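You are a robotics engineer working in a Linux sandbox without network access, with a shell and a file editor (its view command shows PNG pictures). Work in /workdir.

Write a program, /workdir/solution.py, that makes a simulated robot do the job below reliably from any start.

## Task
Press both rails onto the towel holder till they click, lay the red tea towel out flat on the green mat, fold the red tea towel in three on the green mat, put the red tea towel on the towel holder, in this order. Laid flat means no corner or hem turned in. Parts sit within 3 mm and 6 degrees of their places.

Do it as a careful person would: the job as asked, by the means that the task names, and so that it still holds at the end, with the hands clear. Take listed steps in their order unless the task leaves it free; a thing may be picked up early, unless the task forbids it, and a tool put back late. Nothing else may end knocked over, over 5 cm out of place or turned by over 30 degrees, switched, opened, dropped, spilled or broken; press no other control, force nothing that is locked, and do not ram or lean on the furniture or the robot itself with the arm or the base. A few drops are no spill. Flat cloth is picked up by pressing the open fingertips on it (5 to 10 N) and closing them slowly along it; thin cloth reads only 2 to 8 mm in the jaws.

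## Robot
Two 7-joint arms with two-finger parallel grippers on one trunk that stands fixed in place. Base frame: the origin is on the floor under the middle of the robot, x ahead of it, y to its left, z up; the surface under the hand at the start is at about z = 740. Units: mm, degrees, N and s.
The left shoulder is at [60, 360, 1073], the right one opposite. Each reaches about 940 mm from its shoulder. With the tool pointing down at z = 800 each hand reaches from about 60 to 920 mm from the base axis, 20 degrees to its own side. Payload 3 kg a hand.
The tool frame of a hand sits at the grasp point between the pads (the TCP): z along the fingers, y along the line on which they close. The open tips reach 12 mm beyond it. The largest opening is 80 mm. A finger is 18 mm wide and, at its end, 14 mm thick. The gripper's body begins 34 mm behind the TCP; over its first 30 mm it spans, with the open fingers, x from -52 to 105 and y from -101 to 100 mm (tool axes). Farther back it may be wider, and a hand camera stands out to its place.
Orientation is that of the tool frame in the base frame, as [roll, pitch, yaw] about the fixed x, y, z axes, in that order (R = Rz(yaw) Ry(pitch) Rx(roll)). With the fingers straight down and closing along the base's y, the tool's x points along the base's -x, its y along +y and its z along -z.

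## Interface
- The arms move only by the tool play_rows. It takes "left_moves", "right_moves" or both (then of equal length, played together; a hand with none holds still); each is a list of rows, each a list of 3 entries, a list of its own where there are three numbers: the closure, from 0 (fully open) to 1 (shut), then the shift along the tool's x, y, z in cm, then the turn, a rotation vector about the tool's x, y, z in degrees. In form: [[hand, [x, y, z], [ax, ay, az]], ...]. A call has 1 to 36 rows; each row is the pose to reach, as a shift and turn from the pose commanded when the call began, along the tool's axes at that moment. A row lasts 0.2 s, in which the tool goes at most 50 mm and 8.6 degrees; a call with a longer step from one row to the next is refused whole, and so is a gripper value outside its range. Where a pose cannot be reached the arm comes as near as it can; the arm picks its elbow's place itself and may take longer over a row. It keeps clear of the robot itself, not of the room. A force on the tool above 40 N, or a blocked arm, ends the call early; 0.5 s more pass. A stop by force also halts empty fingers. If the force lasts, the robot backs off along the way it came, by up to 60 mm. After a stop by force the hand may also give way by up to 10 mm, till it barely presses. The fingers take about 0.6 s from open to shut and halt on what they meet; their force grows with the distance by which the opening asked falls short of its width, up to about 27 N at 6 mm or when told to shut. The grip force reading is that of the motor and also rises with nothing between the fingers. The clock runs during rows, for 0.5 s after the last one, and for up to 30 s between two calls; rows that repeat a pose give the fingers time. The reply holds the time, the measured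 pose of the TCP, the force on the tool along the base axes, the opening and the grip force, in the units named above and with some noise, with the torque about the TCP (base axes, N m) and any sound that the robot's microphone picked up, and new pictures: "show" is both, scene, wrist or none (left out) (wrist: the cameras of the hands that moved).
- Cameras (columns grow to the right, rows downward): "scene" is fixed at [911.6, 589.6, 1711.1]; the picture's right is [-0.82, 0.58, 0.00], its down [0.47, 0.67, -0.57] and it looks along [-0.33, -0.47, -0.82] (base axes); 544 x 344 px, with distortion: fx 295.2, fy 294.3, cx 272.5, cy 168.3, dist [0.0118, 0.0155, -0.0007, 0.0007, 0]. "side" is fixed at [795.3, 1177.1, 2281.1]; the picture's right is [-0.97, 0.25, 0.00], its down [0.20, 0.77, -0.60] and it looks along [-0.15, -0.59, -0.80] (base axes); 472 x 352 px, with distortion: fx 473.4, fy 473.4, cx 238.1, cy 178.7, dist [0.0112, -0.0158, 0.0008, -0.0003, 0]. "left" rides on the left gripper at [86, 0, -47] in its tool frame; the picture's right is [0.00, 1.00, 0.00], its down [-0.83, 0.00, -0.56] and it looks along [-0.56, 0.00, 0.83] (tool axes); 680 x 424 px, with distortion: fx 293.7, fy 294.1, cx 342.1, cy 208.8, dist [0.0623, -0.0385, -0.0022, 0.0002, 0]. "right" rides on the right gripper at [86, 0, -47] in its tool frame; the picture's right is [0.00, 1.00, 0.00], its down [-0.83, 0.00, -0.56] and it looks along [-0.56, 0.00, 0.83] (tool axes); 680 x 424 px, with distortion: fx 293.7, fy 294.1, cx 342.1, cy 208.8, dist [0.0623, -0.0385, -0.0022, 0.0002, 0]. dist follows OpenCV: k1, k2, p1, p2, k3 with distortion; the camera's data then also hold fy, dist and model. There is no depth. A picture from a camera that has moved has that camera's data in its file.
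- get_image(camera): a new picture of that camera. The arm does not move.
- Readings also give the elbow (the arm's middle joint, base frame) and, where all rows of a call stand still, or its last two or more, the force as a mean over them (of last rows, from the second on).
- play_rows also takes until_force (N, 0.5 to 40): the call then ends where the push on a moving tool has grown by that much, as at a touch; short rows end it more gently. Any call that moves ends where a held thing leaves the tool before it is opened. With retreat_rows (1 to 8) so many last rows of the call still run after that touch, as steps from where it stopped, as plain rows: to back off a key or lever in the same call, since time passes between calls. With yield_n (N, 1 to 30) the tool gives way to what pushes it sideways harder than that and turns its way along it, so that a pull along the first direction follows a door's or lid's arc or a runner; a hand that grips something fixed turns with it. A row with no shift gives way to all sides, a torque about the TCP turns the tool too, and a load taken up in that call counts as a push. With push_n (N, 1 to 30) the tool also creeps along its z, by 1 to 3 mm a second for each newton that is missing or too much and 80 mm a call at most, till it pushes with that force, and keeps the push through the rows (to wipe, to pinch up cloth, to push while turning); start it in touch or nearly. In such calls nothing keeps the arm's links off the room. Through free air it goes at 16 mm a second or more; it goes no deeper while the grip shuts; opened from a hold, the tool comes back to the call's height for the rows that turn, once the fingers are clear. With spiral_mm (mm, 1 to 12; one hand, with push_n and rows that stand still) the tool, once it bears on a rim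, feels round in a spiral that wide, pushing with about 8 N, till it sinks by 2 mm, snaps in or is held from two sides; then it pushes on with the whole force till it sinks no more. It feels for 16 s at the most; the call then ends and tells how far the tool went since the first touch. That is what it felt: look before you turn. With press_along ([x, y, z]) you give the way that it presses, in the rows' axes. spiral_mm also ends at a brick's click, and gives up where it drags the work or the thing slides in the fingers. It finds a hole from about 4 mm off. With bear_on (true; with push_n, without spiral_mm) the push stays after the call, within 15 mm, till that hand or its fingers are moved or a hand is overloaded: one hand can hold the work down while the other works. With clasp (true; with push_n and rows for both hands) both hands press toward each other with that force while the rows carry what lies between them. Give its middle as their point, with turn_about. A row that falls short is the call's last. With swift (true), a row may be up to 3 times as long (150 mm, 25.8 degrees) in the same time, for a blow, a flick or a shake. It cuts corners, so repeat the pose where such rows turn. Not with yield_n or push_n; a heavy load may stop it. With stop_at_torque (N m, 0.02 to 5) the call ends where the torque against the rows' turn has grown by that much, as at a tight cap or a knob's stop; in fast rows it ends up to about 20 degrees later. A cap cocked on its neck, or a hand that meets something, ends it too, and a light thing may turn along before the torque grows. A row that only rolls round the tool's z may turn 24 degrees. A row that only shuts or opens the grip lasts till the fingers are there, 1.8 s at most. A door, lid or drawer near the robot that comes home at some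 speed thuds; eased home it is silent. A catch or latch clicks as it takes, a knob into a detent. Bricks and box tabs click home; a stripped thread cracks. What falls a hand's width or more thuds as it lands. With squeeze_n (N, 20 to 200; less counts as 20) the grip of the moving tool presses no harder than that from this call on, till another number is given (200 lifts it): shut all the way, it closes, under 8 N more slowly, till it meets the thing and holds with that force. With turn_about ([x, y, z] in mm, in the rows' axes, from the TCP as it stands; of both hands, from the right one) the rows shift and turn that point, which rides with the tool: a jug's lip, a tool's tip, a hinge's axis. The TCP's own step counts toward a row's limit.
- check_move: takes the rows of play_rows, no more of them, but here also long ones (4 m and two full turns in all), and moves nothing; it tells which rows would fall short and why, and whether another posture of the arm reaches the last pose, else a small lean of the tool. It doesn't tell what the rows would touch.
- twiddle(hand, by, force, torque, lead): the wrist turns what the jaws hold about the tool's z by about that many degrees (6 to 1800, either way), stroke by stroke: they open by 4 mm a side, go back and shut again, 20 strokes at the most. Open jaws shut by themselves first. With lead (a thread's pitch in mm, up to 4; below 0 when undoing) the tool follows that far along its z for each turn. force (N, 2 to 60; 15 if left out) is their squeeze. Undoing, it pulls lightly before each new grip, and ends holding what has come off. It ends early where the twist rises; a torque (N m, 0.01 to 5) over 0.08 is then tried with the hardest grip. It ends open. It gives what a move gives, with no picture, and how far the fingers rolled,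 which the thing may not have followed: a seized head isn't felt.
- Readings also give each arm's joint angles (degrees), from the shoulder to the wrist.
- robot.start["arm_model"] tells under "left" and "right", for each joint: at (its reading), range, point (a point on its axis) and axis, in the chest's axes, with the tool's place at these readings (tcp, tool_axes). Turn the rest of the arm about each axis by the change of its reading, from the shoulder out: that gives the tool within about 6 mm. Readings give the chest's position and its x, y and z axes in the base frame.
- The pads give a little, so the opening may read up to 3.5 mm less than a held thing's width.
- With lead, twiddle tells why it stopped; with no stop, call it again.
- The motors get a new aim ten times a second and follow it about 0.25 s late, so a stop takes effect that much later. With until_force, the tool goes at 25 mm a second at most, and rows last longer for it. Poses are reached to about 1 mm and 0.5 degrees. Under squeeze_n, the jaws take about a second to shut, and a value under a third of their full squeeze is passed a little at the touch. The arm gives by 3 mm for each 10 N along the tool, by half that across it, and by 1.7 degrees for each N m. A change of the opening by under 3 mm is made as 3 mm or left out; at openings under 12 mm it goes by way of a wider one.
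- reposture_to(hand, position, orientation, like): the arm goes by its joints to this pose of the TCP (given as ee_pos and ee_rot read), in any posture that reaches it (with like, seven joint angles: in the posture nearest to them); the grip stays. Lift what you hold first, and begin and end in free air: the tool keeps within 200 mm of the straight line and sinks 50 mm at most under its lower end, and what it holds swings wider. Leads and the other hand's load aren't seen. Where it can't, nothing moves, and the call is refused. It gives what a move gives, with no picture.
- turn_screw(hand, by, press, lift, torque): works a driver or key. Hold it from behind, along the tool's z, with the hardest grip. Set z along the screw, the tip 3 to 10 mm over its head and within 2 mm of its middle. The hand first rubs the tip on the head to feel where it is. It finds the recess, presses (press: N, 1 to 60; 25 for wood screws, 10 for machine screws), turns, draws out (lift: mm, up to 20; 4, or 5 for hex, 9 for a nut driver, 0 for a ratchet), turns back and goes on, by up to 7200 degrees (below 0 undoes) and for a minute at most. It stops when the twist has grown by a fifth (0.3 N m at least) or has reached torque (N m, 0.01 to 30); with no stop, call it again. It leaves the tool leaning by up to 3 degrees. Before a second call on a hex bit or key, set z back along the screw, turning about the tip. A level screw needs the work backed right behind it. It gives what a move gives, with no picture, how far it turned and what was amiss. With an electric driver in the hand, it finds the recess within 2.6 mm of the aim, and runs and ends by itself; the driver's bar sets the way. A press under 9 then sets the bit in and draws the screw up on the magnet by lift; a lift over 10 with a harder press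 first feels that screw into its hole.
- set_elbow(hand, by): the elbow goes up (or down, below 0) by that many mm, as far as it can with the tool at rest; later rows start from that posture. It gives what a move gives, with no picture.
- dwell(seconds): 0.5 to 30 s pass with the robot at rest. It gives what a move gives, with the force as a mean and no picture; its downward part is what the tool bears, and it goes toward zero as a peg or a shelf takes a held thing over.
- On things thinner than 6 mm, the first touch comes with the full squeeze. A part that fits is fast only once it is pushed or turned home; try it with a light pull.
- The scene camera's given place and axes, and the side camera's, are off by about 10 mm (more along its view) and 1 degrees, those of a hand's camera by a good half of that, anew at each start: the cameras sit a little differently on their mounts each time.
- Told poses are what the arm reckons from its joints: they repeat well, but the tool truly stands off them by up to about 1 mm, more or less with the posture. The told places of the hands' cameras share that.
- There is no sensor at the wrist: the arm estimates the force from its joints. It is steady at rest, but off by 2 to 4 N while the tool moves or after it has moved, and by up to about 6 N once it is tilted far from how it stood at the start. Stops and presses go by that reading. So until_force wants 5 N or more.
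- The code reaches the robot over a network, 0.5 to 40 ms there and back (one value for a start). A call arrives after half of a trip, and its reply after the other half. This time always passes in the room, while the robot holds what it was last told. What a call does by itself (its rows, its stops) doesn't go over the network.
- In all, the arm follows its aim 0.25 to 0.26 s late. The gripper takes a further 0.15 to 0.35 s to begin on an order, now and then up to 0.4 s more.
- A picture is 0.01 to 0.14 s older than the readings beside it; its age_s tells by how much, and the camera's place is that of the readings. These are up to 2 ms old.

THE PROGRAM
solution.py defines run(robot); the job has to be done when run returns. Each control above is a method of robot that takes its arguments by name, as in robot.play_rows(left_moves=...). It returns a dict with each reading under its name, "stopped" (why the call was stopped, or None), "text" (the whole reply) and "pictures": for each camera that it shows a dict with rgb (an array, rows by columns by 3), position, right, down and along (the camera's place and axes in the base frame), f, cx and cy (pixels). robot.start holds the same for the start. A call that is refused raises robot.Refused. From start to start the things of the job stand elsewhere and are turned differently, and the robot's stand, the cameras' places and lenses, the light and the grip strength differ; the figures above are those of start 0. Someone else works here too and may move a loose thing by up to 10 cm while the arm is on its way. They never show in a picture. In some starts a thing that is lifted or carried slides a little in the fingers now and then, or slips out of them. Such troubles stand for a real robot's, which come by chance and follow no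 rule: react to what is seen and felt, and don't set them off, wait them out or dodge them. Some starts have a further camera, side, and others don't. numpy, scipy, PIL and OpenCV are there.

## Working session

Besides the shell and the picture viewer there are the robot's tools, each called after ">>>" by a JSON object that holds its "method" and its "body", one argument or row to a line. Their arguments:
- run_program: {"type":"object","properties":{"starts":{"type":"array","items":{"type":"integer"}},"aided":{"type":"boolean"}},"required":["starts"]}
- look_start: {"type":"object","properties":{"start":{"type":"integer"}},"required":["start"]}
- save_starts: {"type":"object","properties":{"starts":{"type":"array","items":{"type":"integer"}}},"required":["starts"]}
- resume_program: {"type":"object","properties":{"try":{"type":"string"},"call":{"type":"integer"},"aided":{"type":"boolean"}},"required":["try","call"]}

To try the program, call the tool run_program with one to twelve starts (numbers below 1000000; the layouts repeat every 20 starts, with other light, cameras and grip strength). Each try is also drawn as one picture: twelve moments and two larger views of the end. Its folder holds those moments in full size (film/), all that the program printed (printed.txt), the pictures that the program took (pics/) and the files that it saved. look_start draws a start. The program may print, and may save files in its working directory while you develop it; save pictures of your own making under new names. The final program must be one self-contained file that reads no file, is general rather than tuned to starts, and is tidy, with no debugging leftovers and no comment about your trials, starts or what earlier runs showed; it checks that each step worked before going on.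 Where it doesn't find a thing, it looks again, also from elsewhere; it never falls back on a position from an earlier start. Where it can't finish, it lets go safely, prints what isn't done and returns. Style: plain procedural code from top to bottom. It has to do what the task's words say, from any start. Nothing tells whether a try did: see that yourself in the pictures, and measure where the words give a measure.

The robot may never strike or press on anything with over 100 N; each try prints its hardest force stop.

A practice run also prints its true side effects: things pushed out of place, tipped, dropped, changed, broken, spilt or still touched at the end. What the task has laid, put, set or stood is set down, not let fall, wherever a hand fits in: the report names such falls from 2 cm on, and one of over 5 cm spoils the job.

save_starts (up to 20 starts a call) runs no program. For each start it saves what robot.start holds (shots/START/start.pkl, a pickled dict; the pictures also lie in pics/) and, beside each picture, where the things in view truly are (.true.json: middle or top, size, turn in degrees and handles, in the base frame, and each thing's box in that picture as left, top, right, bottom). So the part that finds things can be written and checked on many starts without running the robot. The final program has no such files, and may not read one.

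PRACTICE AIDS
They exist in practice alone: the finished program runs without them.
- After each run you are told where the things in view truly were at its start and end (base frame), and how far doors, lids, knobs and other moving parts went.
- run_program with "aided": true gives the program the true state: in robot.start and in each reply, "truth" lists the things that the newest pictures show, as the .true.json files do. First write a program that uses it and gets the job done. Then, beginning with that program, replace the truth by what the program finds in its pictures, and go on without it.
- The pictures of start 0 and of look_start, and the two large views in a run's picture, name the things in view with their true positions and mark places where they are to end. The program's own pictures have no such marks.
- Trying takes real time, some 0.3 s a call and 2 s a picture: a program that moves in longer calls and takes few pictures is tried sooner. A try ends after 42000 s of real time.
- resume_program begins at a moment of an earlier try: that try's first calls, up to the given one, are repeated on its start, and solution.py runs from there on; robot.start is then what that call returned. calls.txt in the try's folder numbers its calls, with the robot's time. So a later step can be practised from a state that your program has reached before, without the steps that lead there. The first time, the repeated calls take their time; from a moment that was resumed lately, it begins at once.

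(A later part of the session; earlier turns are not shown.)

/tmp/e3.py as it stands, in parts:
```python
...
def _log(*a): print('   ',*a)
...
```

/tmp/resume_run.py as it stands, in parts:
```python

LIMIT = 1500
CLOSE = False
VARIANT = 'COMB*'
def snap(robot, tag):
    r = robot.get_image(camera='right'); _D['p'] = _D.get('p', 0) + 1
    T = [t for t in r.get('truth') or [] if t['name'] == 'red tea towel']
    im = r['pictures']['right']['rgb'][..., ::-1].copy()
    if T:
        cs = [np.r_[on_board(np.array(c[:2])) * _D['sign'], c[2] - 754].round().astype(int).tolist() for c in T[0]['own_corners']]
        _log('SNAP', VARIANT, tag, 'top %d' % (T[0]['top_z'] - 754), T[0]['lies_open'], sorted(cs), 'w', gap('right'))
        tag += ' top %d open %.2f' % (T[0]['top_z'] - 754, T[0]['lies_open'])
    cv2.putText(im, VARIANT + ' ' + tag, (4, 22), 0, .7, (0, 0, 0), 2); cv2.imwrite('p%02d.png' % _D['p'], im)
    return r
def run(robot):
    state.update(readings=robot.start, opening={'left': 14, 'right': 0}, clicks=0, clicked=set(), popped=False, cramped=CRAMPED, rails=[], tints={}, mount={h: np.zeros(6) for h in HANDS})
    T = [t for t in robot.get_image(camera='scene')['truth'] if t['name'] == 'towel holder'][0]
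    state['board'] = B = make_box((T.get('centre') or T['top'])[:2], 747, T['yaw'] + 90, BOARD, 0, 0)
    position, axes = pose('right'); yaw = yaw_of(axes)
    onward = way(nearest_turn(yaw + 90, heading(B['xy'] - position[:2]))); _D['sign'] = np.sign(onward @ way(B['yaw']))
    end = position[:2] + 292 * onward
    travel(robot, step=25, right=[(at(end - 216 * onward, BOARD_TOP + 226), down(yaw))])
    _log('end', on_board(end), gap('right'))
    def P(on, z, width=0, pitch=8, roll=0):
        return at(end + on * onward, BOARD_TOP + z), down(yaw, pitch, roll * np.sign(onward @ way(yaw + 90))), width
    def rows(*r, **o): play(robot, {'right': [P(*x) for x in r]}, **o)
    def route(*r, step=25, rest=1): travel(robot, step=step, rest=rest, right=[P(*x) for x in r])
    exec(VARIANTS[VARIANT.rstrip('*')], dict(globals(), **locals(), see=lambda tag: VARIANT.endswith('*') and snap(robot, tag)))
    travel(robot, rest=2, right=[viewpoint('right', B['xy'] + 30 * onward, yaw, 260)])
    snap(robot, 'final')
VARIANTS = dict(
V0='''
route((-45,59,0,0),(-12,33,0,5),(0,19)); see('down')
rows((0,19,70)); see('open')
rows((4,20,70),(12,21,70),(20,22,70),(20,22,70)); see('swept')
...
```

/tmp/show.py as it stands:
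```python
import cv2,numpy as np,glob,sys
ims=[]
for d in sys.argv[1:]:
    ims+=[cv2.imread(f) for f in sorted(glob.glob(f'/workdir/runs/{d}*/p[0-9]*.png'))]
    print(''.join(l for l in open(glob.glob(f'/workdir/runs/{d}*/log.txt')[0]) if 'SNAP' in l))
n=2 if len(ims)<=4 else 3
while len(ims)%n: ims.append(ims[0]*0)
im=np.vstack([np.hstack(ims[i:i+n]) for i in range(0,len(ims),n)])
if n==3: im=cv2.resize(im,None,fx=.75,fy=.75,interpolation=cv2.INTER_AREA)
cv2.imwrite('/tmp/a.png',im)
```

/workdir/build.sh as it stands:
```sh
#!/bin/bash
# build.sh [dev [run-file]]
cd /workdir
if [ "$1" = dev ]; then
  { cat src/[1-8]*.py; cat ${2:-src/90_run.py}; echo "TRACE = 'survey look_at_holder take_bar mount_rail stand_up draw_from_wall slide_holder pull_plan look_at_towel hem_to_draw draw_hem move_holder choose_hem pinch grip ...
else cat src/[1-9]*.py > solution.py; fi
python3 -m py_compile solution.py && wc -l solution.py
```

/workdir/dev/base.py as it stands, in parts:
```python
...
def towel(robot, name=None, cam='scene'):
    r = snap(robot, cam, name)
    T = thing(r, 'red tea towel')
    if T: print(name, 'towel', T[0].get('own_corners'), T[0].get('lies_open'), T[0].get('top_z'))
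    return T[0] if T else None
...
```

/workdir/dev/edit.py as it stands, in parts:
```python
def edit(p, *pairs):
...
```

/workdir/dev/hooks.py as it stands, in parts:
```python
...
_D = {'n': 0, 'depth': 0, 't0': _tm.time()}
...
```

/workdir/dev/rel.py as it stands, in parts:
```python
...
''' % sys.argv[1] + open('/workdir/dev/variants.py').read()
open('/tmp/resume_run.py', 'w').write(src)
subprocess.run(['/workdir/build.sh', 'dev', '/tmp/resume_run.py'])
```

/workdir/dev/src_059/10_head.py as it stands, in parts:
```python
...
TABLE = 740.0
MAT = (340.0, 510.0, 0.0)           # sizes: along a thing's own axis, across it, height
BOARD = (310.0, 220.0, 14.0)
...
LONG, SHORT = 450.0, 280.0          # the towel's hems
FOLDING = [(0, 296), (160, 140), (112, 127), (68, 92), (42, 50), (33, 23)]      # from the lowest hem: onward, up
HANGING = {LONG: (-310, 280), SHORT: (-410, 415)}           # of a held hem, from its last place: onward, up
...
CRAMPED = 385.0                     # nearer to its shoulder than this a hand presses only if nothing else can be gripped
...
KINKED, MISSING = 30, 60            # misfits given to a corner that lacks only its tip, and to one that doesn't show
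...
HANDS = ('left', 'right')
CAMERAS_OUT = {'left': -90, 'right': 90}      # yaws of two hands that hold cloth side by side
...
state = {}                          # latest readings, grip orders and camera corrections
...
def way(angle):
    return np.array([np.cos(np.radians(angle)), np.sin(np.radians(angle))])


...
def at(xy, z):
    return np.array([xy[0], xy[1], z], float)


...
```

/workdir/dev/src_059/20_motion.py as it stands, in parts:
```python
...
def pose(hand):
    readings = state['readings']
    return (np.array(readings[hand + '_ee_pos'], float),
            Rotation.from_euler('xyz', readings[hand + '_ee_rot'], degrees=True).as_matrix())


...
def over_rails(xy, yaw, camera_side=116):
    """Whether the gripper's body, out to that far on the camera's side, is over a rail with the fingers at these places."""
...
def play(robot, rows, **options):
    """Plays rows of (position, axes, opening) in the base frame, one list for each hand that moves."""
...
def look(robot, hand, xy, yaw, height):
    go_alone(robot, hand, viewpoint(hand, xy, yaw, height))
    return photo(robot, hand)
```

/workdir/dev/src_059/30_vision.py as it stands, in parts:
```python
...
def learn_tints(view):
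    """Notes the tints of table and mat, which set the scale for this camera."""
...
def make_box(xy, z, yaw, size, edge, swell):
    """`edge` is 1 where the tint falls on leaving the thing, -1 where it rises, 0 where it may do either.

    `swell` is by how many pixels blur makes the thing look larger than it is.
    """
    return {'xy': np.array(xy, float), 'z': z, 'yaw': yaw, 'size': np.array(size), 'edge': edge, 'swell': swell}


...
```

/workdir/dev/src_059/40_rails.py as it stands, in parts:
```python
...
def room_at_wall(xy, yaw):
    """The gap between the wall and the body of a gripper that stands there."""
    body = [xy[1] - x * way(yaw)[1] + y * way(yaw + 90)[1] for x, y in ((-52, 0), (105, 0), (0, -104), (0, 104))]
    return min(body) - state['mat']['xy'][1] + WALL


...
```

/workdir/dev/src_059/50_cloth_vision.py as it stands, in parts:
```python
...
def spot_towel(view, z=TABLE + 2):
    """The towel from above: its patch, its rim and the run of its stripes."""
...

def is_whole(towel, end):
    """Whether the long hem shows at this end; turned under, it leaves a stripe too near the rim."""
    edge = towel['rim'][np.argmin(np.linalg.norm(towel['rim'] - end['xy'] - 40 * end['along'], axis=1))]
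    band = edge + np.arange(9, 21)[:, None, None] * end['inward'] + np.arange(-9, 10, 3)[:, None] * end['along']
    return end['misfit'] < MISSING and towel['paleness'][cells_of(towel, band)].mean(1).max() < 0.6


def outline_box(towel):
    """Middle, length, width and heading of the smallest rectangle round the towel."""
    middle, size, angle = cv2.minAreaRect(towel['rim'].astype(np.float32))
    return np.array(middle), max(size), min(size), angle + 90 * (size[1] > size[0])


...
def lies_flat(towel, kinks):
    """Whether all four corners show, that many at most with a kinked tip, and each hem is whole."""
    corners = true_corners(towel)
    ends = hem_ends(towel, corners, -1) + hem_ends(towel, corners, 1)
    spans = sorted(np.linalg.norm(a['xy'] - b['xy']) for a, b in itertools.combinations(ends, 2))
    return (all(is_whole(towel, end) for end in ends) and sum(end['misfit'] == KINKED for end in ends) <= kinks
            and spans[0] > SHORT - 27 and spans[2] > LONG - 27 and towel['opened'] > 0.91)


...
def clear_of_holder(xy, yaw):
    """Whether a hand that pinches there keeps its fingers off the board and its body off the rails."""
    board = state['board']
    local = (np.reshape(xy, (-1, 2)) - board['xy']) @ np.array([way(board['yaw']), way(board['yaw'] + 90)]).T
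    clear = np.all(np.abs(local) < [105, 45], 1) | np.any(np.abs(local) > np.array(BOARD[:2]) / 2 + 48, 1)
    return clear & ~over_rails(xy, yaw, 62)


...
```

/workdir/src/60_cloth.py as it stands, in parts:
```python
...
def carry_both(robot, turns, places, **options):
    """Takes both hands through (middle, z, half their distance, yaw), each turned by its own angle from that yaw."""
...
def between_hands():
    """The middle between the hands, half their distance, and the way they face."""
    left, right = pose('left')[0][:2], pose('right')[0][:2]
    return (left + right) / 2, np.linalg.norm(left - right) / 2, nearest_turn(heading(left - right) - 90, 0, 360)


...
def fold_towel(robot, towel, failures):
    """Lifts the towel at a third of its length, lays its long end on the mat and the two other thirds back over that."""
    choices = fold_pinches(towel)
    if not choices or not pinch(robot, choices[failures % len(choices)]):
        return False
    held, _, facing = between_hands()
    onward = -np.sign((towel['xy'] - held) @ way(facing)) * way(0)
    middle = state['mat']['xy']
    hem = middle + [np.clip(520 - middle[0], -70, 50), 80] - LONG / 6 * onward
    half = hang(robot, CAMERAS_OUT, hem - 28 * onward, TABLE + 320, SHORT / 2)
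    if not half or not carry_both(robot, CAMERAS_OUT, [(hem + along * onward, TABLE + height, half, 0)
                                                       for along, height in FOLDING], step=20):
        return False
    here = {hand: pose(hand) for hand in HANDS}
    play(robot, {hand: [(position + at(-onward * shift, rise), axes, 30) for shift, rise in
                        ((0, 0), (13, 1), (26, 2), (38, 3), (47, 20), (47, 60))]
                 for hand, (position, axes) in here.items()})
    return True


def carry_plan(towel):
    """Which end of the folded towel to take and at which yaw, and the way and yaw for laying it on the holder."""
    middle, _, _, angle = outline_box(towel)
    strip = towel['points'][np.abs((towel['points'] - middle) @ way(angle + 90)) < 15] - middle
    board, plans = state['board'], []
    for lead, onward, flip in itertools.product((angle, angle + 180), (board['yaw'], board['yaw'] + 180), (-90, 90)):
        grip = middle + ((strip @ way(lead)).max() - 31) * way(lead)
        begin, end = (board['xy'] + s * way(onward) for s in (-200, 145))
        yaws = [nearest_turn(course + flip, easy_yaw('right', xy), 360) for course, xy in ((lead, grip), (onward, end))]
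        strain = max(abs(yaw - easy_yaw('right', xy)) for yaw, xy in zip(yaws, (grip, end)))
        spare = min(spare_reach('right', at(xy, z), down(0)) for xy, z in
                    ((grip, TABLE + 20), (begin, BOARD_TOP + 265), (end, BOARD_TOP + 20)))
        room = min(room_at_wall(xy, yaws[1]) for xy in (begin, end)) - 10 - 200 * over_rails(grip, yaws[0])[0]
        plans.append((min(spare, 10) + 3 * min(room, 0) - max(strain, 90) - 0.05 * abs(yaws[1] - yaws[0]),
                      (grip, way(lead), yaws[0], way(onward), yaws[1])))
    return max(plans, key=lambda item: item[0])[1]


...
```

View /tmp/a.png

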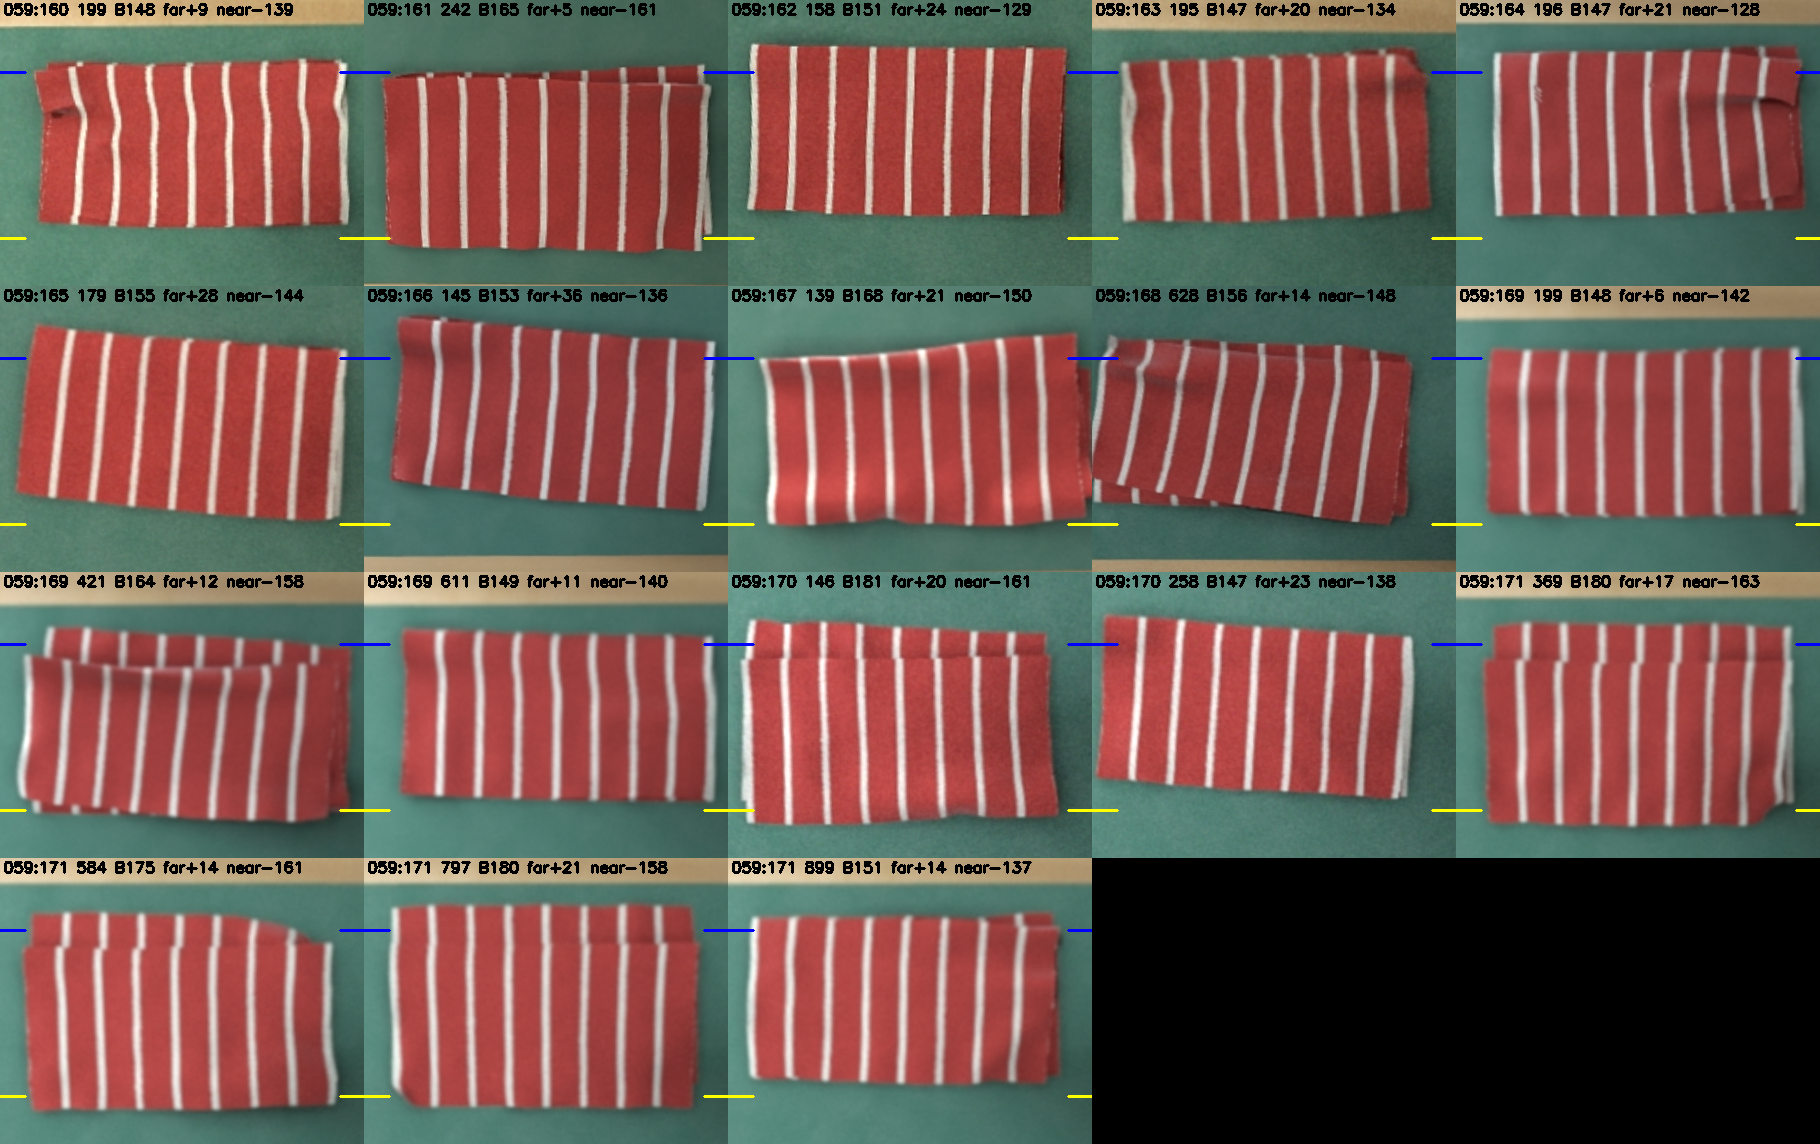

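```bash
cd /workdir; cat runs/059_start170/pics/134_left.json; echo; for s in 170 166 167 171; do paste <(grep get_image runs/059_start$s/calls.txt | awk '{print $1,$2}') <(ls runs/059_start$s/pics | grep json | grep -v ^000) | grep -E " ?(12[0-9]|13[0-9]|14[0-9]|35[0-9])_" | tr '\n' ';'; echo; done; cat dev/hooks.py | head -60
```

```text
{"position": [502.1, -59.4, 1209.9], "right": [0.0007, 1.0, 0.001], "down": [0.9461, -0.0009, 0.3242], "along": [0.3242, 0.0008, -0.9461], "f": 293.7, "cx": 342.1, "cy": 208.8, "fy": 294.1, "dist": [0.0623, -0.0385, -0.0022, 0.0002, 0], "model": "radial", "age_s": 0.033}
101 204.0	126_left.json;108 219.5	134_left.json;118 253.4	146_left.json;120 254.6	149_left.json;
100 206.8	126_left.json;106 219.9	133_left.json;116 256.0	145_left.json;
100 200.4	126_left.json;110 239.4	139_left.json;116 254.4	146_right.json;118 257.2	148_right.json;
96 232.6	123_left.json;108 267.6	138_left.json;110 268.8	140_left.json;308 761.8	356_left.json;310 763.0	358_left.json;


# ======== development hooks (not part of the final program)
import pickle as _pk, time as _tm, functools as _ft, traceback as _tb
_D = {'n': 0, 'depth': 0, 't0': _tm.time()}
def _fmt(x, d=0):
    if isinstance(x, np.ndarray): return str(np.round(x, 1).tolist()) if x.size < 8 else '<a>'
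    if isinstance(x, (float, np.floating)): return ('%.2f' if abs(x) < 2 else '%.1f') % x
    if isinstance(x, dict): return '{' + ' '.join('%s:%s' % (k, _fmt(v, d + 1)) for k, v in x.items() if k not in ('grid', 'mask', 'rim', 'points', 'level', 'stripes', 'paleness', 'size', 'edge', 'swell', 'ends')) + '}'
    if isinstance(x, (list, tuple)): return '(' + ' '.join(_fmt(v, d + 1) for v in x) + ')'
    return str(x) if isinstance(x, (str, int, bool, np.bool_, type(None), np.integer)) else ''
def _log(*a):
    with open('log.txt', 'a') as f: f.write('%6.1f %4d ' % (state.get('readings', {}).get('time_s', 0), _tm.time() - _D['t0']) + '  ' * _D['depth'] + ' '.join(map(str, a)) + '\n')
def _trace(name):
    fn = globals()[name]
    @_ft.wraps(fn)
    def w(*a, **k):
        _log('>', name, _fmt(a[1:])[:170]); _D['depth'] += 1
        try: r = fn(*a, **k)
        finally: _D['depth'] -= 1
        _log('<', name, _fmt(r)[:260], 'w', gap('left'), gap('right')); return r
    globals()[name] = w
for _n in TRACE:
    if _n in globals(): _trace(_n)
_play = play
def play(robot, rows, **o):
    r = _play(robot, rows, **o); R = state['readings']; _D['calls'] = _D.get('calls', 0) + 1
    odd = [l[:150] for l in R['text'].splitlines() if l.startswith('heard') or 'short' in l or 'reach' in l]
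    miss = max(np.linalg.norm(pose(h)[0] - p[-1][0]) for h, p in rows.items())
    with open('joints.txt', 'a') as f:
        for h in rows: f.write('%d %s %s yaw %d tilt %d q %s elbow %s w %s\n' % (_D['calls'], h[0], np.round(pose(h)[0]).astype(int).tolist(), yaw_of(pose(h)[1]), np.degrees(np.arccos(min(-pose(h)[1][2, 2], 1))), np.round(R[h + '_joint angles']).astype(int).tolist(), np.round(R[h + '_elbow']).astype(int).tolist(), gap(h)))
    if odd or R['stopped'] or miss > 14 or 'push_n' in o:
        _log('! call', _D['calls'], o, *['%s %s F%s w%s' % (h[0], _fmt(pose(h)[0]), _fmt(np.array(R[h + '_contact_force'])), gap(h)) for h in rows], 'miss %.0f' % miss, (R['stopped'] or '')[:90], odd)
    return r
def photo(robot, hand):
    r = robot.get_image(camera=hand); pic = r['pictures'][hand]; _D['n'] += 1; _D['calls'] = _D.get('calls', 0) + 1
    keep = {k: v for k, v in state.items() if k != 'readings'}
    _pk.dump(dict(pic=pic, hand=hand, pose=pose(hand), gap=gap(hand), truth=r.get('truth'), state=keep), open('v%02d.pkl' % _D['n'], 'wb'))
    T = [t for t in r.get('truth') or [] if t['name'] == 'red tea towel']
    _log('photo', 'v%02d' % _D['n'], hand, 'call', _D['calls'], *([T[0].get('lies_open'), np.array(T[0].get('own_corners', [])).astype(int).tolist()] if T else []))
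    return make_view(pic, hand, *pose(hand), gap(hand))
_run = run
def run(robot):
    _D['t0'] = _tm.time()
    try: _run(robot)
    except Exception: _log(_tb.format_exc()); print(_tb.format_exc()[-400:])
def peek(robot, tag, cam='scene'):
    r = robot.get_image(camera=cam); _D['calls'] = _D.get('calls', 0) + 1; _D['p'] = _D.get('p', 0) + 1
    cv2.imwrite('p%02d.png' % _D['p'], r['pictures'][cam]['rgb'][..., ::-1])
    T = [t for t in r.get('truth') or [] if t['name'] == 'red tea towel']
    _log('peek p%02d' % _D['p'], tag, 'call', _D['calls'], 'w', gap('left'), gap('right'), *([T[0].get('lies_open'), np.array(T[0].get('own_corners', [])).astype(int).tolist()] if T else []))
class Late(Exception): pass
LIMIT = globals().get('LIMIT', 5400)
_play2 = play
def play(robot, rows, **o):
    if _tm.time() - _D['t0'] > LIMIT: raise Late()
    return _play2(robot, rows, **o)
_raise = raise_elbow
def raise_elbow(robot, hand):
    before = state['readings']; _raise(robot, hand)
```

```bash
cd /workdir; sed -n 108,120p runs/059_start170/calls.txt | tr '\n' ';'; echo; sed -n 106,118p runs/059_start166/calls.txt | tr '\n' ';'; echo; sed -n 100,112p runs/059_start167/calls.txt | tr '\n' ';'; echo; sed -n 310,322p runs/059_start171/calls.txt | tr '\n' ';'; head -3 runs/059_start170/calls.txt; grep -n "def learn_tints" -A25 src/30_vision.py
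```

```text
108 219.5 s get_image;109 226.2 s play_rows;110 227.7 s play_rows;111 236.2 s play_rows;112 237.1 s play_rows;113 240.8 s play_rows;114 242.0 s play_rows;115 247.6 s play_rows;116 249.7 s play_rows;117 253.3 s play_rows;118 253.4 s get_image;119 254.6 s play_rows;120 254.6 s get_image;
106 219.9 s get_image;107 227.4 s play_rows;108 228.9 s play_rows;109 238.0 s play_rows;110 238.9 s play_rows;111 243.2 s play_rows;112 244.5 s play_rows;113 250.1 s play_rows;114 252.3 s play_rows;115 256.0 s play_rows;116 256.0 s get_image;117 260.0 s play_rows;118 263.1 s play_rows;
100 200.4 s get_image;101 206.9 s play_rows;102 208.4 s play_rows;103 222.2 s play_rows;104 223.1 s play_rows;105 226.7 s play_rows;106 227.9 s play_rows;107 233.5 s play_rows;108 235.8 s play_rows;109 239.3 s play_rows;110 239.4 s get_image;111 242.4 s play_rows;112 245.5 s play_rows;
310 763.0 s get_image;311 769.7 s play_rows;312 771.2 s play_rows;313 781.1 s play_rows;314 782.0 s play_rows;315 786.6 s play_rows;316 787.7 s play_rows;317 793.3 s play_rows;318 795.6 s play_rows;319 799.5 s play_rows;320 799.5 s get_image;321 800.8 s play_rows;322 800.8 s get_image;1 2.3 s play_rows
2 2.3 s get_image
3 2.3 s get_image
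73:def learn_tints(view):
74-    """Notes the tints of table and mat, which set the scale for this camera."""
75-    tint = plan(view, 'tint', plan_grid((330, -500), (780, 500), 5), TABLE)
76-    tint = tint[np.isfinite(tint)]
77-    green = np.median(tint[tint > np.percentile(tint, 95) - 0.15])
78-    wood = tint[np.abs(tint - (green - 0.37)) < 0.08]
79-    if len(wood) < 0.1 * len(tint):
80-        return False
81-    state['tints'][view['hand']] = np.median(wood), green
82-    return True
83-
84-
85-def levels(view, grid, z):
86-    """Tint from above on the scale of table 0 and mat 1: the board is 0.3, a rail -0.6, the towel -2."""
87-    wood, green = state['tints'][view['hand']]
88-    return (plan(view, 'tint', grid, z) - wood) / (green - wood)
89-
90-
91-# ---------------------------------------------------------------- rigid things
92-
93-def make_box(xy, z, yaw, size, edge, swell):
94-    """`edge` is 1 where the tint falls on leaving the thing, -1 where it rises, 0 where it may do either.
95-
96-    `swell` is by how many pixels blur makes the thing look larger than it is.
97-    """
98-    return {'xy': np.array(xy, float), 'z': z, 'yaw': yaw, 'size': np.array(size), 'edge': edge, 'swell': swell}
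```

```bash
cd /workdir; cat > dev/refold.py <<'E'
# refold.py VARIANT : dev build that resumes with the towel hanging from its third
import sys, subprocess
src = '''
LIMIT = 1500
VARIANT = %r
PATHS = dict(F33=([(160, 140), (112, 127), (68, 92), (42, 50), (33, 23)], ((0, 0), (13, 1), (26, 2), (38, 3), (47, 20), (47, 60))),
  F22=([(160, 140), (111, 128), (61, 99), (31, 55), (22, 23)], ((0, 0), (10, 1), (20, 2), (28, 3), (36, 20), (36, 60))),
  F14=([(160, 140), (110, 129), (57, 102), (24, 57), (14, 23)], ((0, 0), (8, 1), (15, 2), (22, 3), (30, 20), (30, 60))),
)
def run(robot):
    state.update(readings=robot.start, opening={'left': 0, 'right': 0}, clicks=0, clicked=set(), popped=False, cramped=CRAMPED, rails=[], tints={}, mount={h: np.zeros(6) for h in HANDS})
    T = [t for t in robot.get_image(camera='scene')['truth'] if t['name'] == 'green mat'][0]
    state['mat'] = make_box(T['top'][:2], TABLE, 0, MAT, 1, 0); middle = state['mat']['xy']
    state['board'] = make_box(middle + [50, -470], 747, 90, BOARD, 0, 0)
    held, half, _ = between_hands(); half -= 3
    c = middle + [np.clip(520 - middle[0], -70, 50), 80]
    onward = np.sign(c[0] - held[0]) * way(0); hem = held + 28 * onward
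    path, sweep = PATHS[VARIANT.rstrip('*')]
    def see(tag):
        if VARIANT.endswith('*'):
            r = robot.get_image(camera='left'); _D['p'] = _D.get('p', 0) + 1
            im = r['pictures']['left']['rgb'][..., ::-1].copy(); cv2.putText(im, VARIANT + ' ' + tag, (4, 22), 0, .7, (0, 0, 0), 2); cv2.imwrite('p%%02d.png' %% _D['p'], im)
    carry_both(robot, CAMERAS_OUT, [(hem + along * onward, TABLE + height, half, 0) for along, height in [(0, 296)] + path], step=20)
    see('down')
    here = {hand: pose(hand) for hand in HANDS}
    for part in ([sweep[:1], sweep[1:4], sweep[4:]] if VARIANT.endswith('*') else [sweep]):
        play(robot, {hand: [(position + at(-onward * shift, rise), axes, 30) for shift, rise in part] for hand, (position, axes) in here.items()})
        if part[-1][1] < 30: see(str(part[-1]))
    v = look(robot, 'left', c, 0, 330); learn_tints(v); t = spot_towel(v)
    T = [t for t in robot.get_image(camera='scene')['truth'] if t['name'] == 'red tea towel'][0]
    u = (t['rim'] - hem) @ onward
    tag = '%%s onward %%d B%%d rim %%d..%%d corners %%s top %%d open %%.2f' %% (VARIANT, onward[0], outline_box(t)[2], u.min(), u.max(), sorted(int((np.array(k[:2]) - hem) @ onward) for k in T['own_corners']), T['top_z'] - 740, T['lies_open'])
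    _log('SNAP', tag)
    im = np.asarray(v['rgb']).astype(np.uint8)[..., ::-1].copy(); cv2.putText(im, tag, (4, 22), 0, .5, (0, 0, 0), 2); cv2.imwrite('p90.png', im)
''' % sys.argv[1]
open('/tmp/resume_run.py', 'w').write(src)
subprocess.run(['/workdir/build.sh', 'dev', '/tmp/resume_run.py'])
E
python3 dev/refold.py 'F33*'
```

```text
1639 solution.py
```

>>> {"method": "resume_program", "body": {
  "try": "059_start170",
  "call": 114,
  "aided": true
}}

```text
start 170: the program ran to its end; ended at 255 s after 11 calls; force stops 0; side effects: none; picture: runs/066_start170/film.png
truly, at the start (base frame, mm): towel holder middle [537.0, -440.0, 754.0], turned -147.0 degrees; side rail middle [507.0, -460.0, 778.0], turned -147.0 degrees; side rail middle [567.0, -421.0, 778.0], turned -147.0 degrees; red tea towel middle [449.0, 265.0, 762.0], its own corners [[494.0, 266.0, 741.0], [554.0, 182.0, 776.0], [328.0, 277.0, 745.0], [466.0, 401.0, 757.0]], 24% lying open; green mat top [520.0, -55.0, 740.0], turned -90.0 degrees; towel holder top [537.0, -440.0, 754.0], turned -147.0 degrees
truly, at the end (base frame, mm): towel holder middle [517.0, -483.0, 754.0], turned -149.0 degrees; side rail middle [431.0, -534.0, 778.0], turned -149.0 degrees; side rail middle [603.0, -432.0, 778.0], turned -149.0 degrees; red tea towel middle [517.0, 24.0, 744.0], its own corners [[612.0, 157.0, 744.0], [606.0, -111.0, 741.0], [440.0, -117.0, 755.0], [432.0, 159.0, 743.0]], 41% lying open; green mat top [520.0, -55.0, 740.0], turned -90.0 degrees; towel holder top [517.0, -483.0, 754.0], turned -149.0 degrees
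```

```bash
cd /workdir; cat runs/066*/printed.txt; python3 /tmp/show.py 066
```

```text
 254.5   35 SNAP F33* onward -1 B181 rim -20..161 corners [-16, -10, 155, 163] top 21 open 0.41
```

View /tmp/a.png

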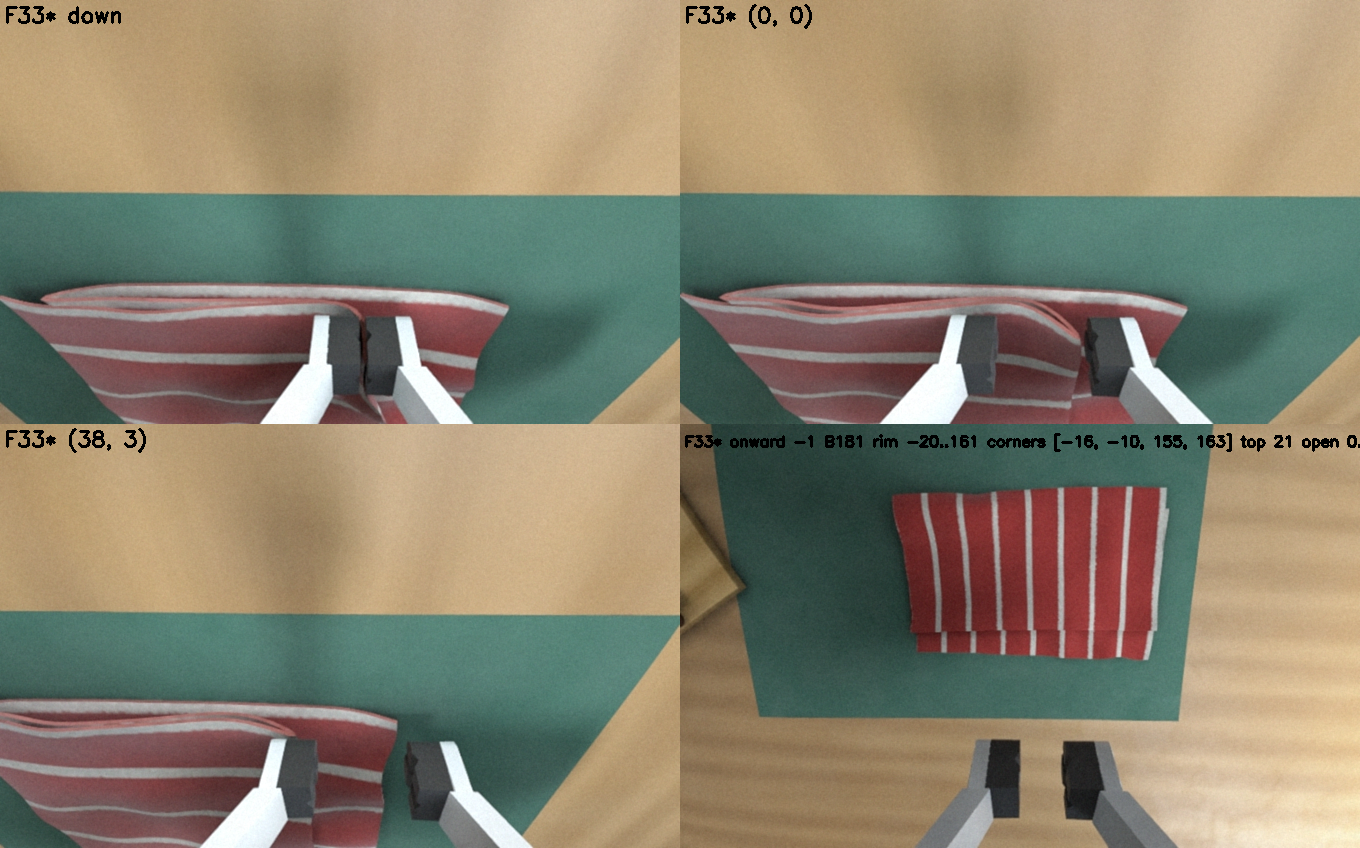

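```bash
cd /workdir; python3 dev/refold.py 'F22'
```

```text
1639 solution.py
```

>>> {"method": "resume_program", "body": {
  "try": "059_start170",
  "call": 114,
  "aided": true
}}

```text
start 170: the program ran to its end; ended at 255 s after 6 calls; force stops 0; side effects: none; picture: runs/067_start170/film.png
truly, at the start (base frame, mm): towel holder middle [537.0, -440.0, 754.0], turned -147.0 degrees; side rail middle [507.0, -460.0, 778.0], turned -147.0 degrees; side rail middle [567.0, -421.0, 778.0], turned -147.0 degrees; red tea towel middle [449.0, 265.0, 762.0], its own corners [[494.0, 266.0, 741.0], [554.0, 182.0, 776.0], [328.0, 277.0, 745.0], [466.0, 401.0, 757.0]], 24% lying open; green mat top [520.0, -55.0, 740.0], turned -90.0 degrees; towel holder top [537.0, -440.0, 754.0], turned -147.0 degrees
truly, at the end (base frame, mm): towel holder middle [517.0, -483.0, 754.0], turned -149.0 degrees; side rail middle [431.0, -534.0, 778.0], turned -149.0 degrees; side rail middle [603.0, -432.0, 778.0], turned -149.0 degrees; red tea towel middle [525.0, 26.0, 743.0], its own corners [[599.0, 166.0, 741.0], [595.0, -110.0, 741.0], [450.0, -113.0, 750.0], [451.0, 160.0, 745.0]], 36% lying open; green mat top [520.0, -55.0, 740.0], turned -90.0 degrees; towel holder top [517.0, -483.0, 754.0], turned -149.0 degrees
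```

```bash
cd /workdir; python3 dev/refold.py 'F14'
```

```text
1639 solution.py
```

>>> {"method": "resume_program", "body": {
  "try": "059_start170",
  "call": 114,
  "aided": true
}}

```text
start 170: the program ran to its end; ended at 254 s after 6 calls; force stops 0; side effects: none; picture: runs/068_start170/film.png
truly, at the start (base frame, mm): towel holder middle [537.0, -440.0, 754.0], turned -147.0 degrees; side rail middle [507.0, -460.0, 778.0], turned -147.0 degrees; side rail middle [567.0, -421.0, 778.0], turned -147.0 degrees; red tea towel middle [449.0, 265.0, 762.0], its own corners [[494.0, 266.0, 741.0], [554.0, 182.0, 776.0], [328.0, 277.0, 745.0], [466.0, 401.0, 757.0]], 24% lying open; green mat top [520.0, -55.0, 740.0], turned -90.0 degrees; towel holder top [537.0, -440.0, 754.0], turned -147.0 degrees
truly, at the end (base frame, mm): towel holder middle [517.0, -483.0, 754.0], turned -149.0 degrees; side rail middle [431.0, -534.0, 778.0], turned -149.0 degrees; side rail middle [603.0, -432.0, 778.0], turned -149.0 degrees; red tea towel middle [532.0, 24.0, 743.0], its own corners [[603.0, 162.0, 741.0], [603.0, -111.0, 741.0], [458.0, -115.0, 751.0], [457.0, 158.0, 746.0]], 34% lying open; green mat top [520.0, -55.0, 740.0], turned -90.0 degrees; towel holder top [517.0, -483.0, 754.0], turned -149.0 degrees
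```

>>> {"method": "resume_program", "body": {
  "try": "059_start166",
  "call": 112,
  "aided": true
}}

```text
start 166: the program ran to its end; ended at 256 s after 6 calls; force stops 0; side effects: none; picture: runs/069_start166/film.png
truly, at the start (base frame, mm): towel holder middle [619.0, -375.0, 754.0], turned 7.0 degrees; side rail middle [654.0, -371.0, 778.0], turned 7.0 degrees; side rail middle [583.0, -379.0, 778.0], turned 7.0 degrees; red tea towel middle [620.0, 274.0, 760.0], its own corners [[651.0, 249.0, 741.0], [679.0, 159.0, 764.0], [536.0, 316.0, 742.0], [695.0, 393.0, 741.0]], 23% lying open; green mat top [620.0, -105.0, 740.0], turned -90.0 degrees; towel holder top [619.0, -375.0, 754.0], turned 7.0 degrees
truly, at the end (base frame, mm): towel holder middle [571.0, -558.0, 754.0], turned 8.0 degrees; side rail middle [670.0, -544.0, 778.0], turned 8.0 degrees; side rail middle [472.0, -572.0, 778.0], turned 8.0 degrees; red tea towel middle [561.0, -29.0, 743.0], its own corners [[485.0, -161.0, 741.0], [490.0, 104.0, 742.0], [634.0, 107.0, 743.0], [628.0, -166.0, 741.0]], 33% lying open; green mat top [620.0, -105.0, 740.0], turned -90.0 degrees; towel holder top [571.0, -558.0, 754.0], turned 8.0 degrees
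```

>>> {"method": "resume_program", "body": {
  "try": "059_start167",
  "call": 106,
  "aided": true
}}

```text
start 167: the program ran to its end; ended at 241 s after 6 calls; force stops 0; side effects: none; picture: runs/070_start167/film.png
truly, at the start (base frame, mm): towel holder middle [583.0, -304.0, 754.0], turned 60.0 degrees; side rail middle [601.0, -273.0, 778.0], turned 60.0 degrees; side rail middle [565.0, -335.0, 778.0], turned 60.0 degrees; red tea towel middle [558.0, 433.0, 764.0], its own corners [[584.0, 412.0, 741.0], [638.0, 341.0, 762.0], [479.0, 461.0, 772.0], [617.0, 555.0, 743.0]], 20% lying open; green mat top [570.0, 45.0, 740.0], turned -90.0 degrees; towel holder top [583.0, -304.0, 754.0], turned 60.0 degrees
truly, at the end (base frame, mm): towel holder middle [590.0, -403.0, 754.0], turned 59.0 degrees; side rail middle [642.0, -318.0, 778.0], turned 59.0 degrees; side rail middle [538.0, -488.0, 778.0], turned 59.0 degrees; red tea towel middle [531.0, 121.0, 744.0], its own corners [[589.0, 247.0, 741.0], [566.0, -24.0, 741.0], [456.0, -7.0, 745.0], [469.0, 261.0, 755.0]], 36% lying open; green mat top [570.0, 45.0, 740.0], turned -90.0 degrees
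```

```bash
cd /workdir; python3 /tmp/show.py 067 068 069 070
```

```text
 254.9   30 SNAP F22 onward -1 B151 rim -9..141 corners [-3, 0, 144, 145] top 17 open 0.36

 253.6   27 SNAP F14 onward -1 B150 rim -14..135 corners [-7, -7, 137, 138] top 14 open 0.34

 256.2   35 SNAP F14 onward -1 B154 rim -12..142 corners [-8, -2, 135, 140] top 17 open 0.33

 240.8   41 SNAP F14 onward -1 B167 rim -28..139 corners [6, 29, 126, 139] top 25 open 0.36
```

View /tmp/a.png

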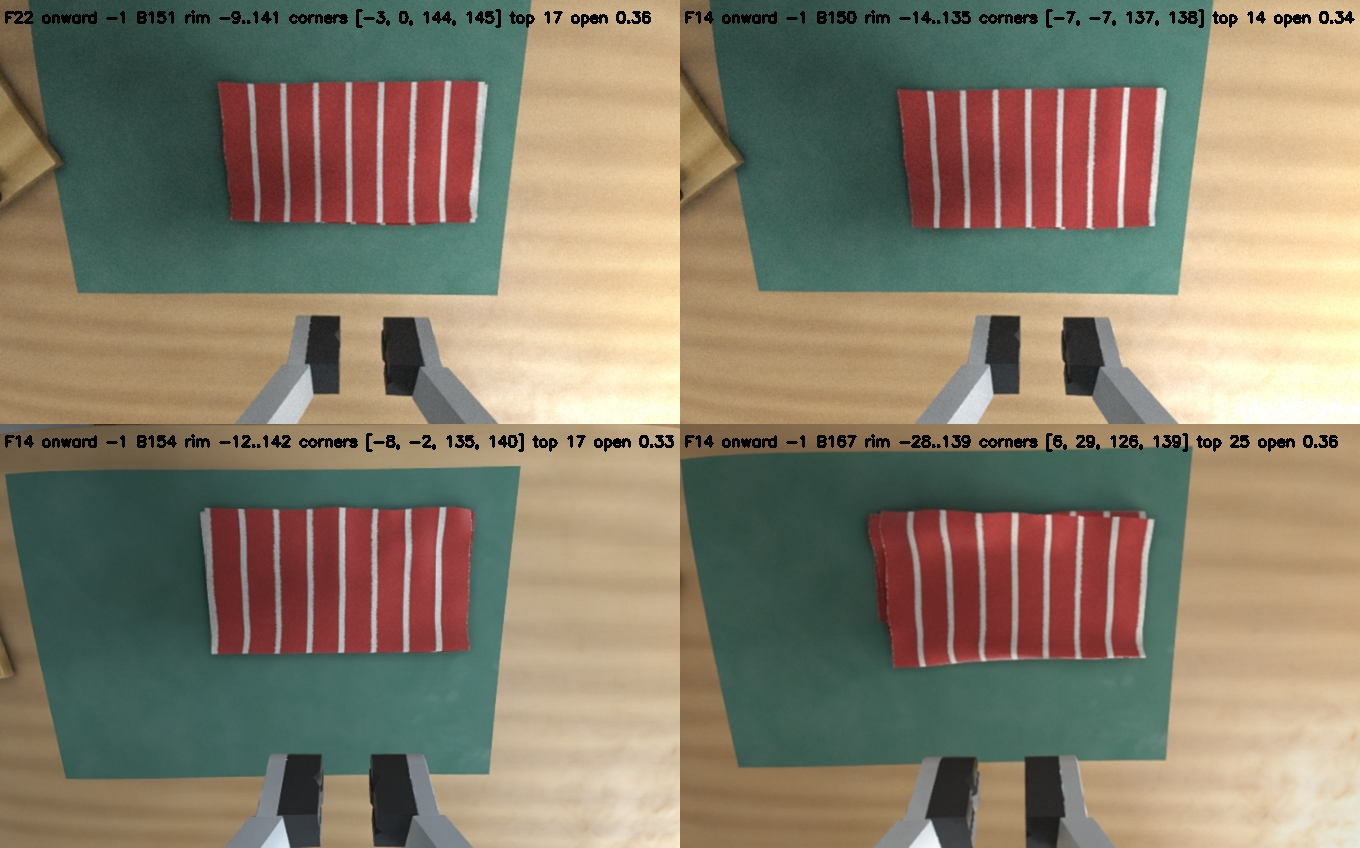

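```bash
cd /workdir; ./build.sh; python3 dev/plans.py | grep board | cut -c1-150 > /tmp/plans_old.txt; python3 - <<'E'
exec(open('dev/edit.py').read())
edit('10_head.py', ("FOLDING = [(0, 296), (160, 140), (112, 127), (68, 92), (42, 50), (33, 23)]      #", "FOLDING = [(0, 296), (160, 140), (111, 128), (60, 100), (29, 56), (20, 23)]     #"))
edit('60_cloth.py', ("((0, 0), (13, 1), (26, 2), (38, 3), (47, 20), (47, 60))]", "((0, 0), (9, 1), (18, 2), (27, 3), (34, 20), (34, 60))]"),
 ("""        room = min(room_at_wall(xy, yaws[1]) for xy in (begin, end)) - 10 - 200 * over_rails(grip, yaws[0])[0]
""","""        blocked = over_rails(grip, yaws[0])[0] or not clear_of_holder(grip + 25 * way(lead), yaws[0])[0]
        room = min(room_at_wall(xy, yaws[1]) for xy in (begin, end)) - 10 - 200 * blocked
"""))
edit('50_cloth_vision.py', ('''def is_whole(towel, end):
    """Whether the long hem shows at this end; turned under, it leaves a stripe too near the rim."""
    edge = towel['rim'][np.argmin(np.linalg.norm(towel['rim'] - end['xy'] - 40 * end['along'], axis=1))]
''','''def is_whole(towel, end, distance=40):
    """Whether the long hem shows that far from this end; turned under, it leaves a stripe too near the rim."""
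    edge = towel['rim'][np.argmin(np.linalg.norm(towel['rim'] - end['xy'] - distance * end['along'], axis=1))]
'''),
("""    return (all(is_whole(towel, end) for end in ends) and sum(end['misfit'] == KINKED for end in ends) <= kinks
            and spans[0]""","""    return (all(is_whole(towel, end, distance) for end in ends for distance in (40, 95, 150, 205))
            and sum(end['misfit'] == KINKED for end in ends) <= kinks
            and spans[0]"""))
E
./build.sh; python3 dev/plans.py | grep board | cut -c1-150 > /tmp/plans_new.txt; cat /tmp/plans_new.txt; echo; diff /tmp/plans_old.txt /tmp/plans_new.txt; timeout 400 python3 /tmp/n.py $(for i in $(seq 160 171); do echo 059:$i; done) | awk '{print $1,$2}' | tr '\n' ';'
```

```text
1596 solution.py
1598 solution.py
0 [470.  -5.] board [ 476. -335.] 220 short 0 | grip [536. 183.] yaw 0 strain -78 -92 spare [61, 70, -7, 206] rails False | right end over rails [Fals
1 [620.  45.] board [ 643. -218.] -39 short 15 | grip [566. 233.] yaw 0 strain -79 -5 spare [5, 12, 36, 191] rails False | right end over rails [True,
2 [570. -55.] board [ 544. -363.] 91 short 0 | grip [536. 133.] yaw 0 strain -75 -45 spare [98, 107, 210, 169] rails False | right end over rails [Fal
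4 [ 470. -105.] board [ 503. -437.] 163 short 0 | grip [536.  83.] yaw 0 strain -72 49 spare [132, 142, 123, -18] rails False | right end over rails [
5 [520. -55.] board [ 527. -388.] 266 short 0 | grip [536. -84.] yaw 0 strain -60 -13 spare [219, 207, 194, 155] rails False | right end over rails [F
6 [ 620. -105.] board [ 619. -375.] 97 short 0 | grip [566.  83.] yaw 0 strain -71 -36 spare [110, 119, 150, 222] rails False | right end over rails [
7 [570.  45.] board [ 583. -304.] 150 short 0 | grip [536. 233.] yaw 0 strain -81 12 spare [23, 32, 76, 87] rails False | right end over rails [False,
8 [ 620. -105.] board [ 601. -382.] 174 short 0 | grip [566.  83.] yaw 0 strain -71 54 spare [110, 119, 34, 67] rails False | right end over rails [Fa
9 [ 470. -105.] board [ 501. -381.] 199 short 0 | grip [ 536. -134.] yaw 0 strain -55 -88 spare [196, 184, 140, -13] rails False | right end over rail
10 [520. -55.] board [ 537. -440.] -57 short 0 | grip [536. -84.] yaw 0 strain -60 22 spare [219, 207, 73, 193] rails False | right end over rails [Fa
11 [ 470. -105.] board [ 456. -450.] 69 short 0 | grip [536.  83.] yaw 0 strain -72 -56 spare [132, 142, 116, 118] rails False | right end over rails 
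12 [470.  45.] board [ 562. -341.] 236 short 0 | grip [536.  16.] yaw 0 strain -68 -50 spare [175, 185, 131, 101] rails False | right end over rails [
13 [520.  -5.] board [ 524. -316.] 75 short 0 | grip [536. 183.] yaw 0 strain -78 -65 spare [61, 70, 127, 200] rails False | right end over rails [Fal
14 [ 620. -105.] board [ 693. -396.] -17 short 0 | grip [ 566. -134.] yaw 0 strain -54 48 spare [223, 211, 130, 11] rails False | right end over rails
15 [470.  -5.] board [ 449. -415.] 176 short 0 | grip [536. -34.] yaw 0 strain -64 62 spare [204, 215, -68, 203] rails False | right end over rails [F
16 [ 470. -105.] board [ 446. -514.] 178 short 0 | grip [536.  83.] yaw 0 strain -72 89 spare [132, 142, 163, -39] rails False | right end over rails 
17 [ 470. -105.] board [ 548. -468.] -82 short 0 | grip [ 536. -134.] yaw 0 strain -55 4 spare [196, 184, 155, 217] rails False | right end over rails
18 [420. -55.] board [ 449. -380.] 61 short 0 | grip [486. 133.] yaw 0 strain -79 -72 spare [131, 140, 49, 139] rails False | right end over rails [Fa
19 [570. -55.] board [ 687. -463.] 28 short 0 | grip [536. 133.] yaw 0 strain -75 -89 spare [98, 107, 176, 30] rails False | right end over rails [Fal

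059:160 176;059:160 187;059:161 177;059:161 228;059:162 146;059:163 183;059:164 168;059:164 174;059:164 184;059:165 157;059:165 167;059:166 126;059:166 133;059:167 126;059:169 155;059:169 177;059:169 187;059:169 360;059:169 591;059:169 600;059:170 126;059:170 134;059:170 246;059:171 259;059:171 358;059:171 558;059:171 574;059:171 670;059:171 677;059:171 727;059:171 770;059:171 777;059:171 786;059:171 880;059:171 889;
```

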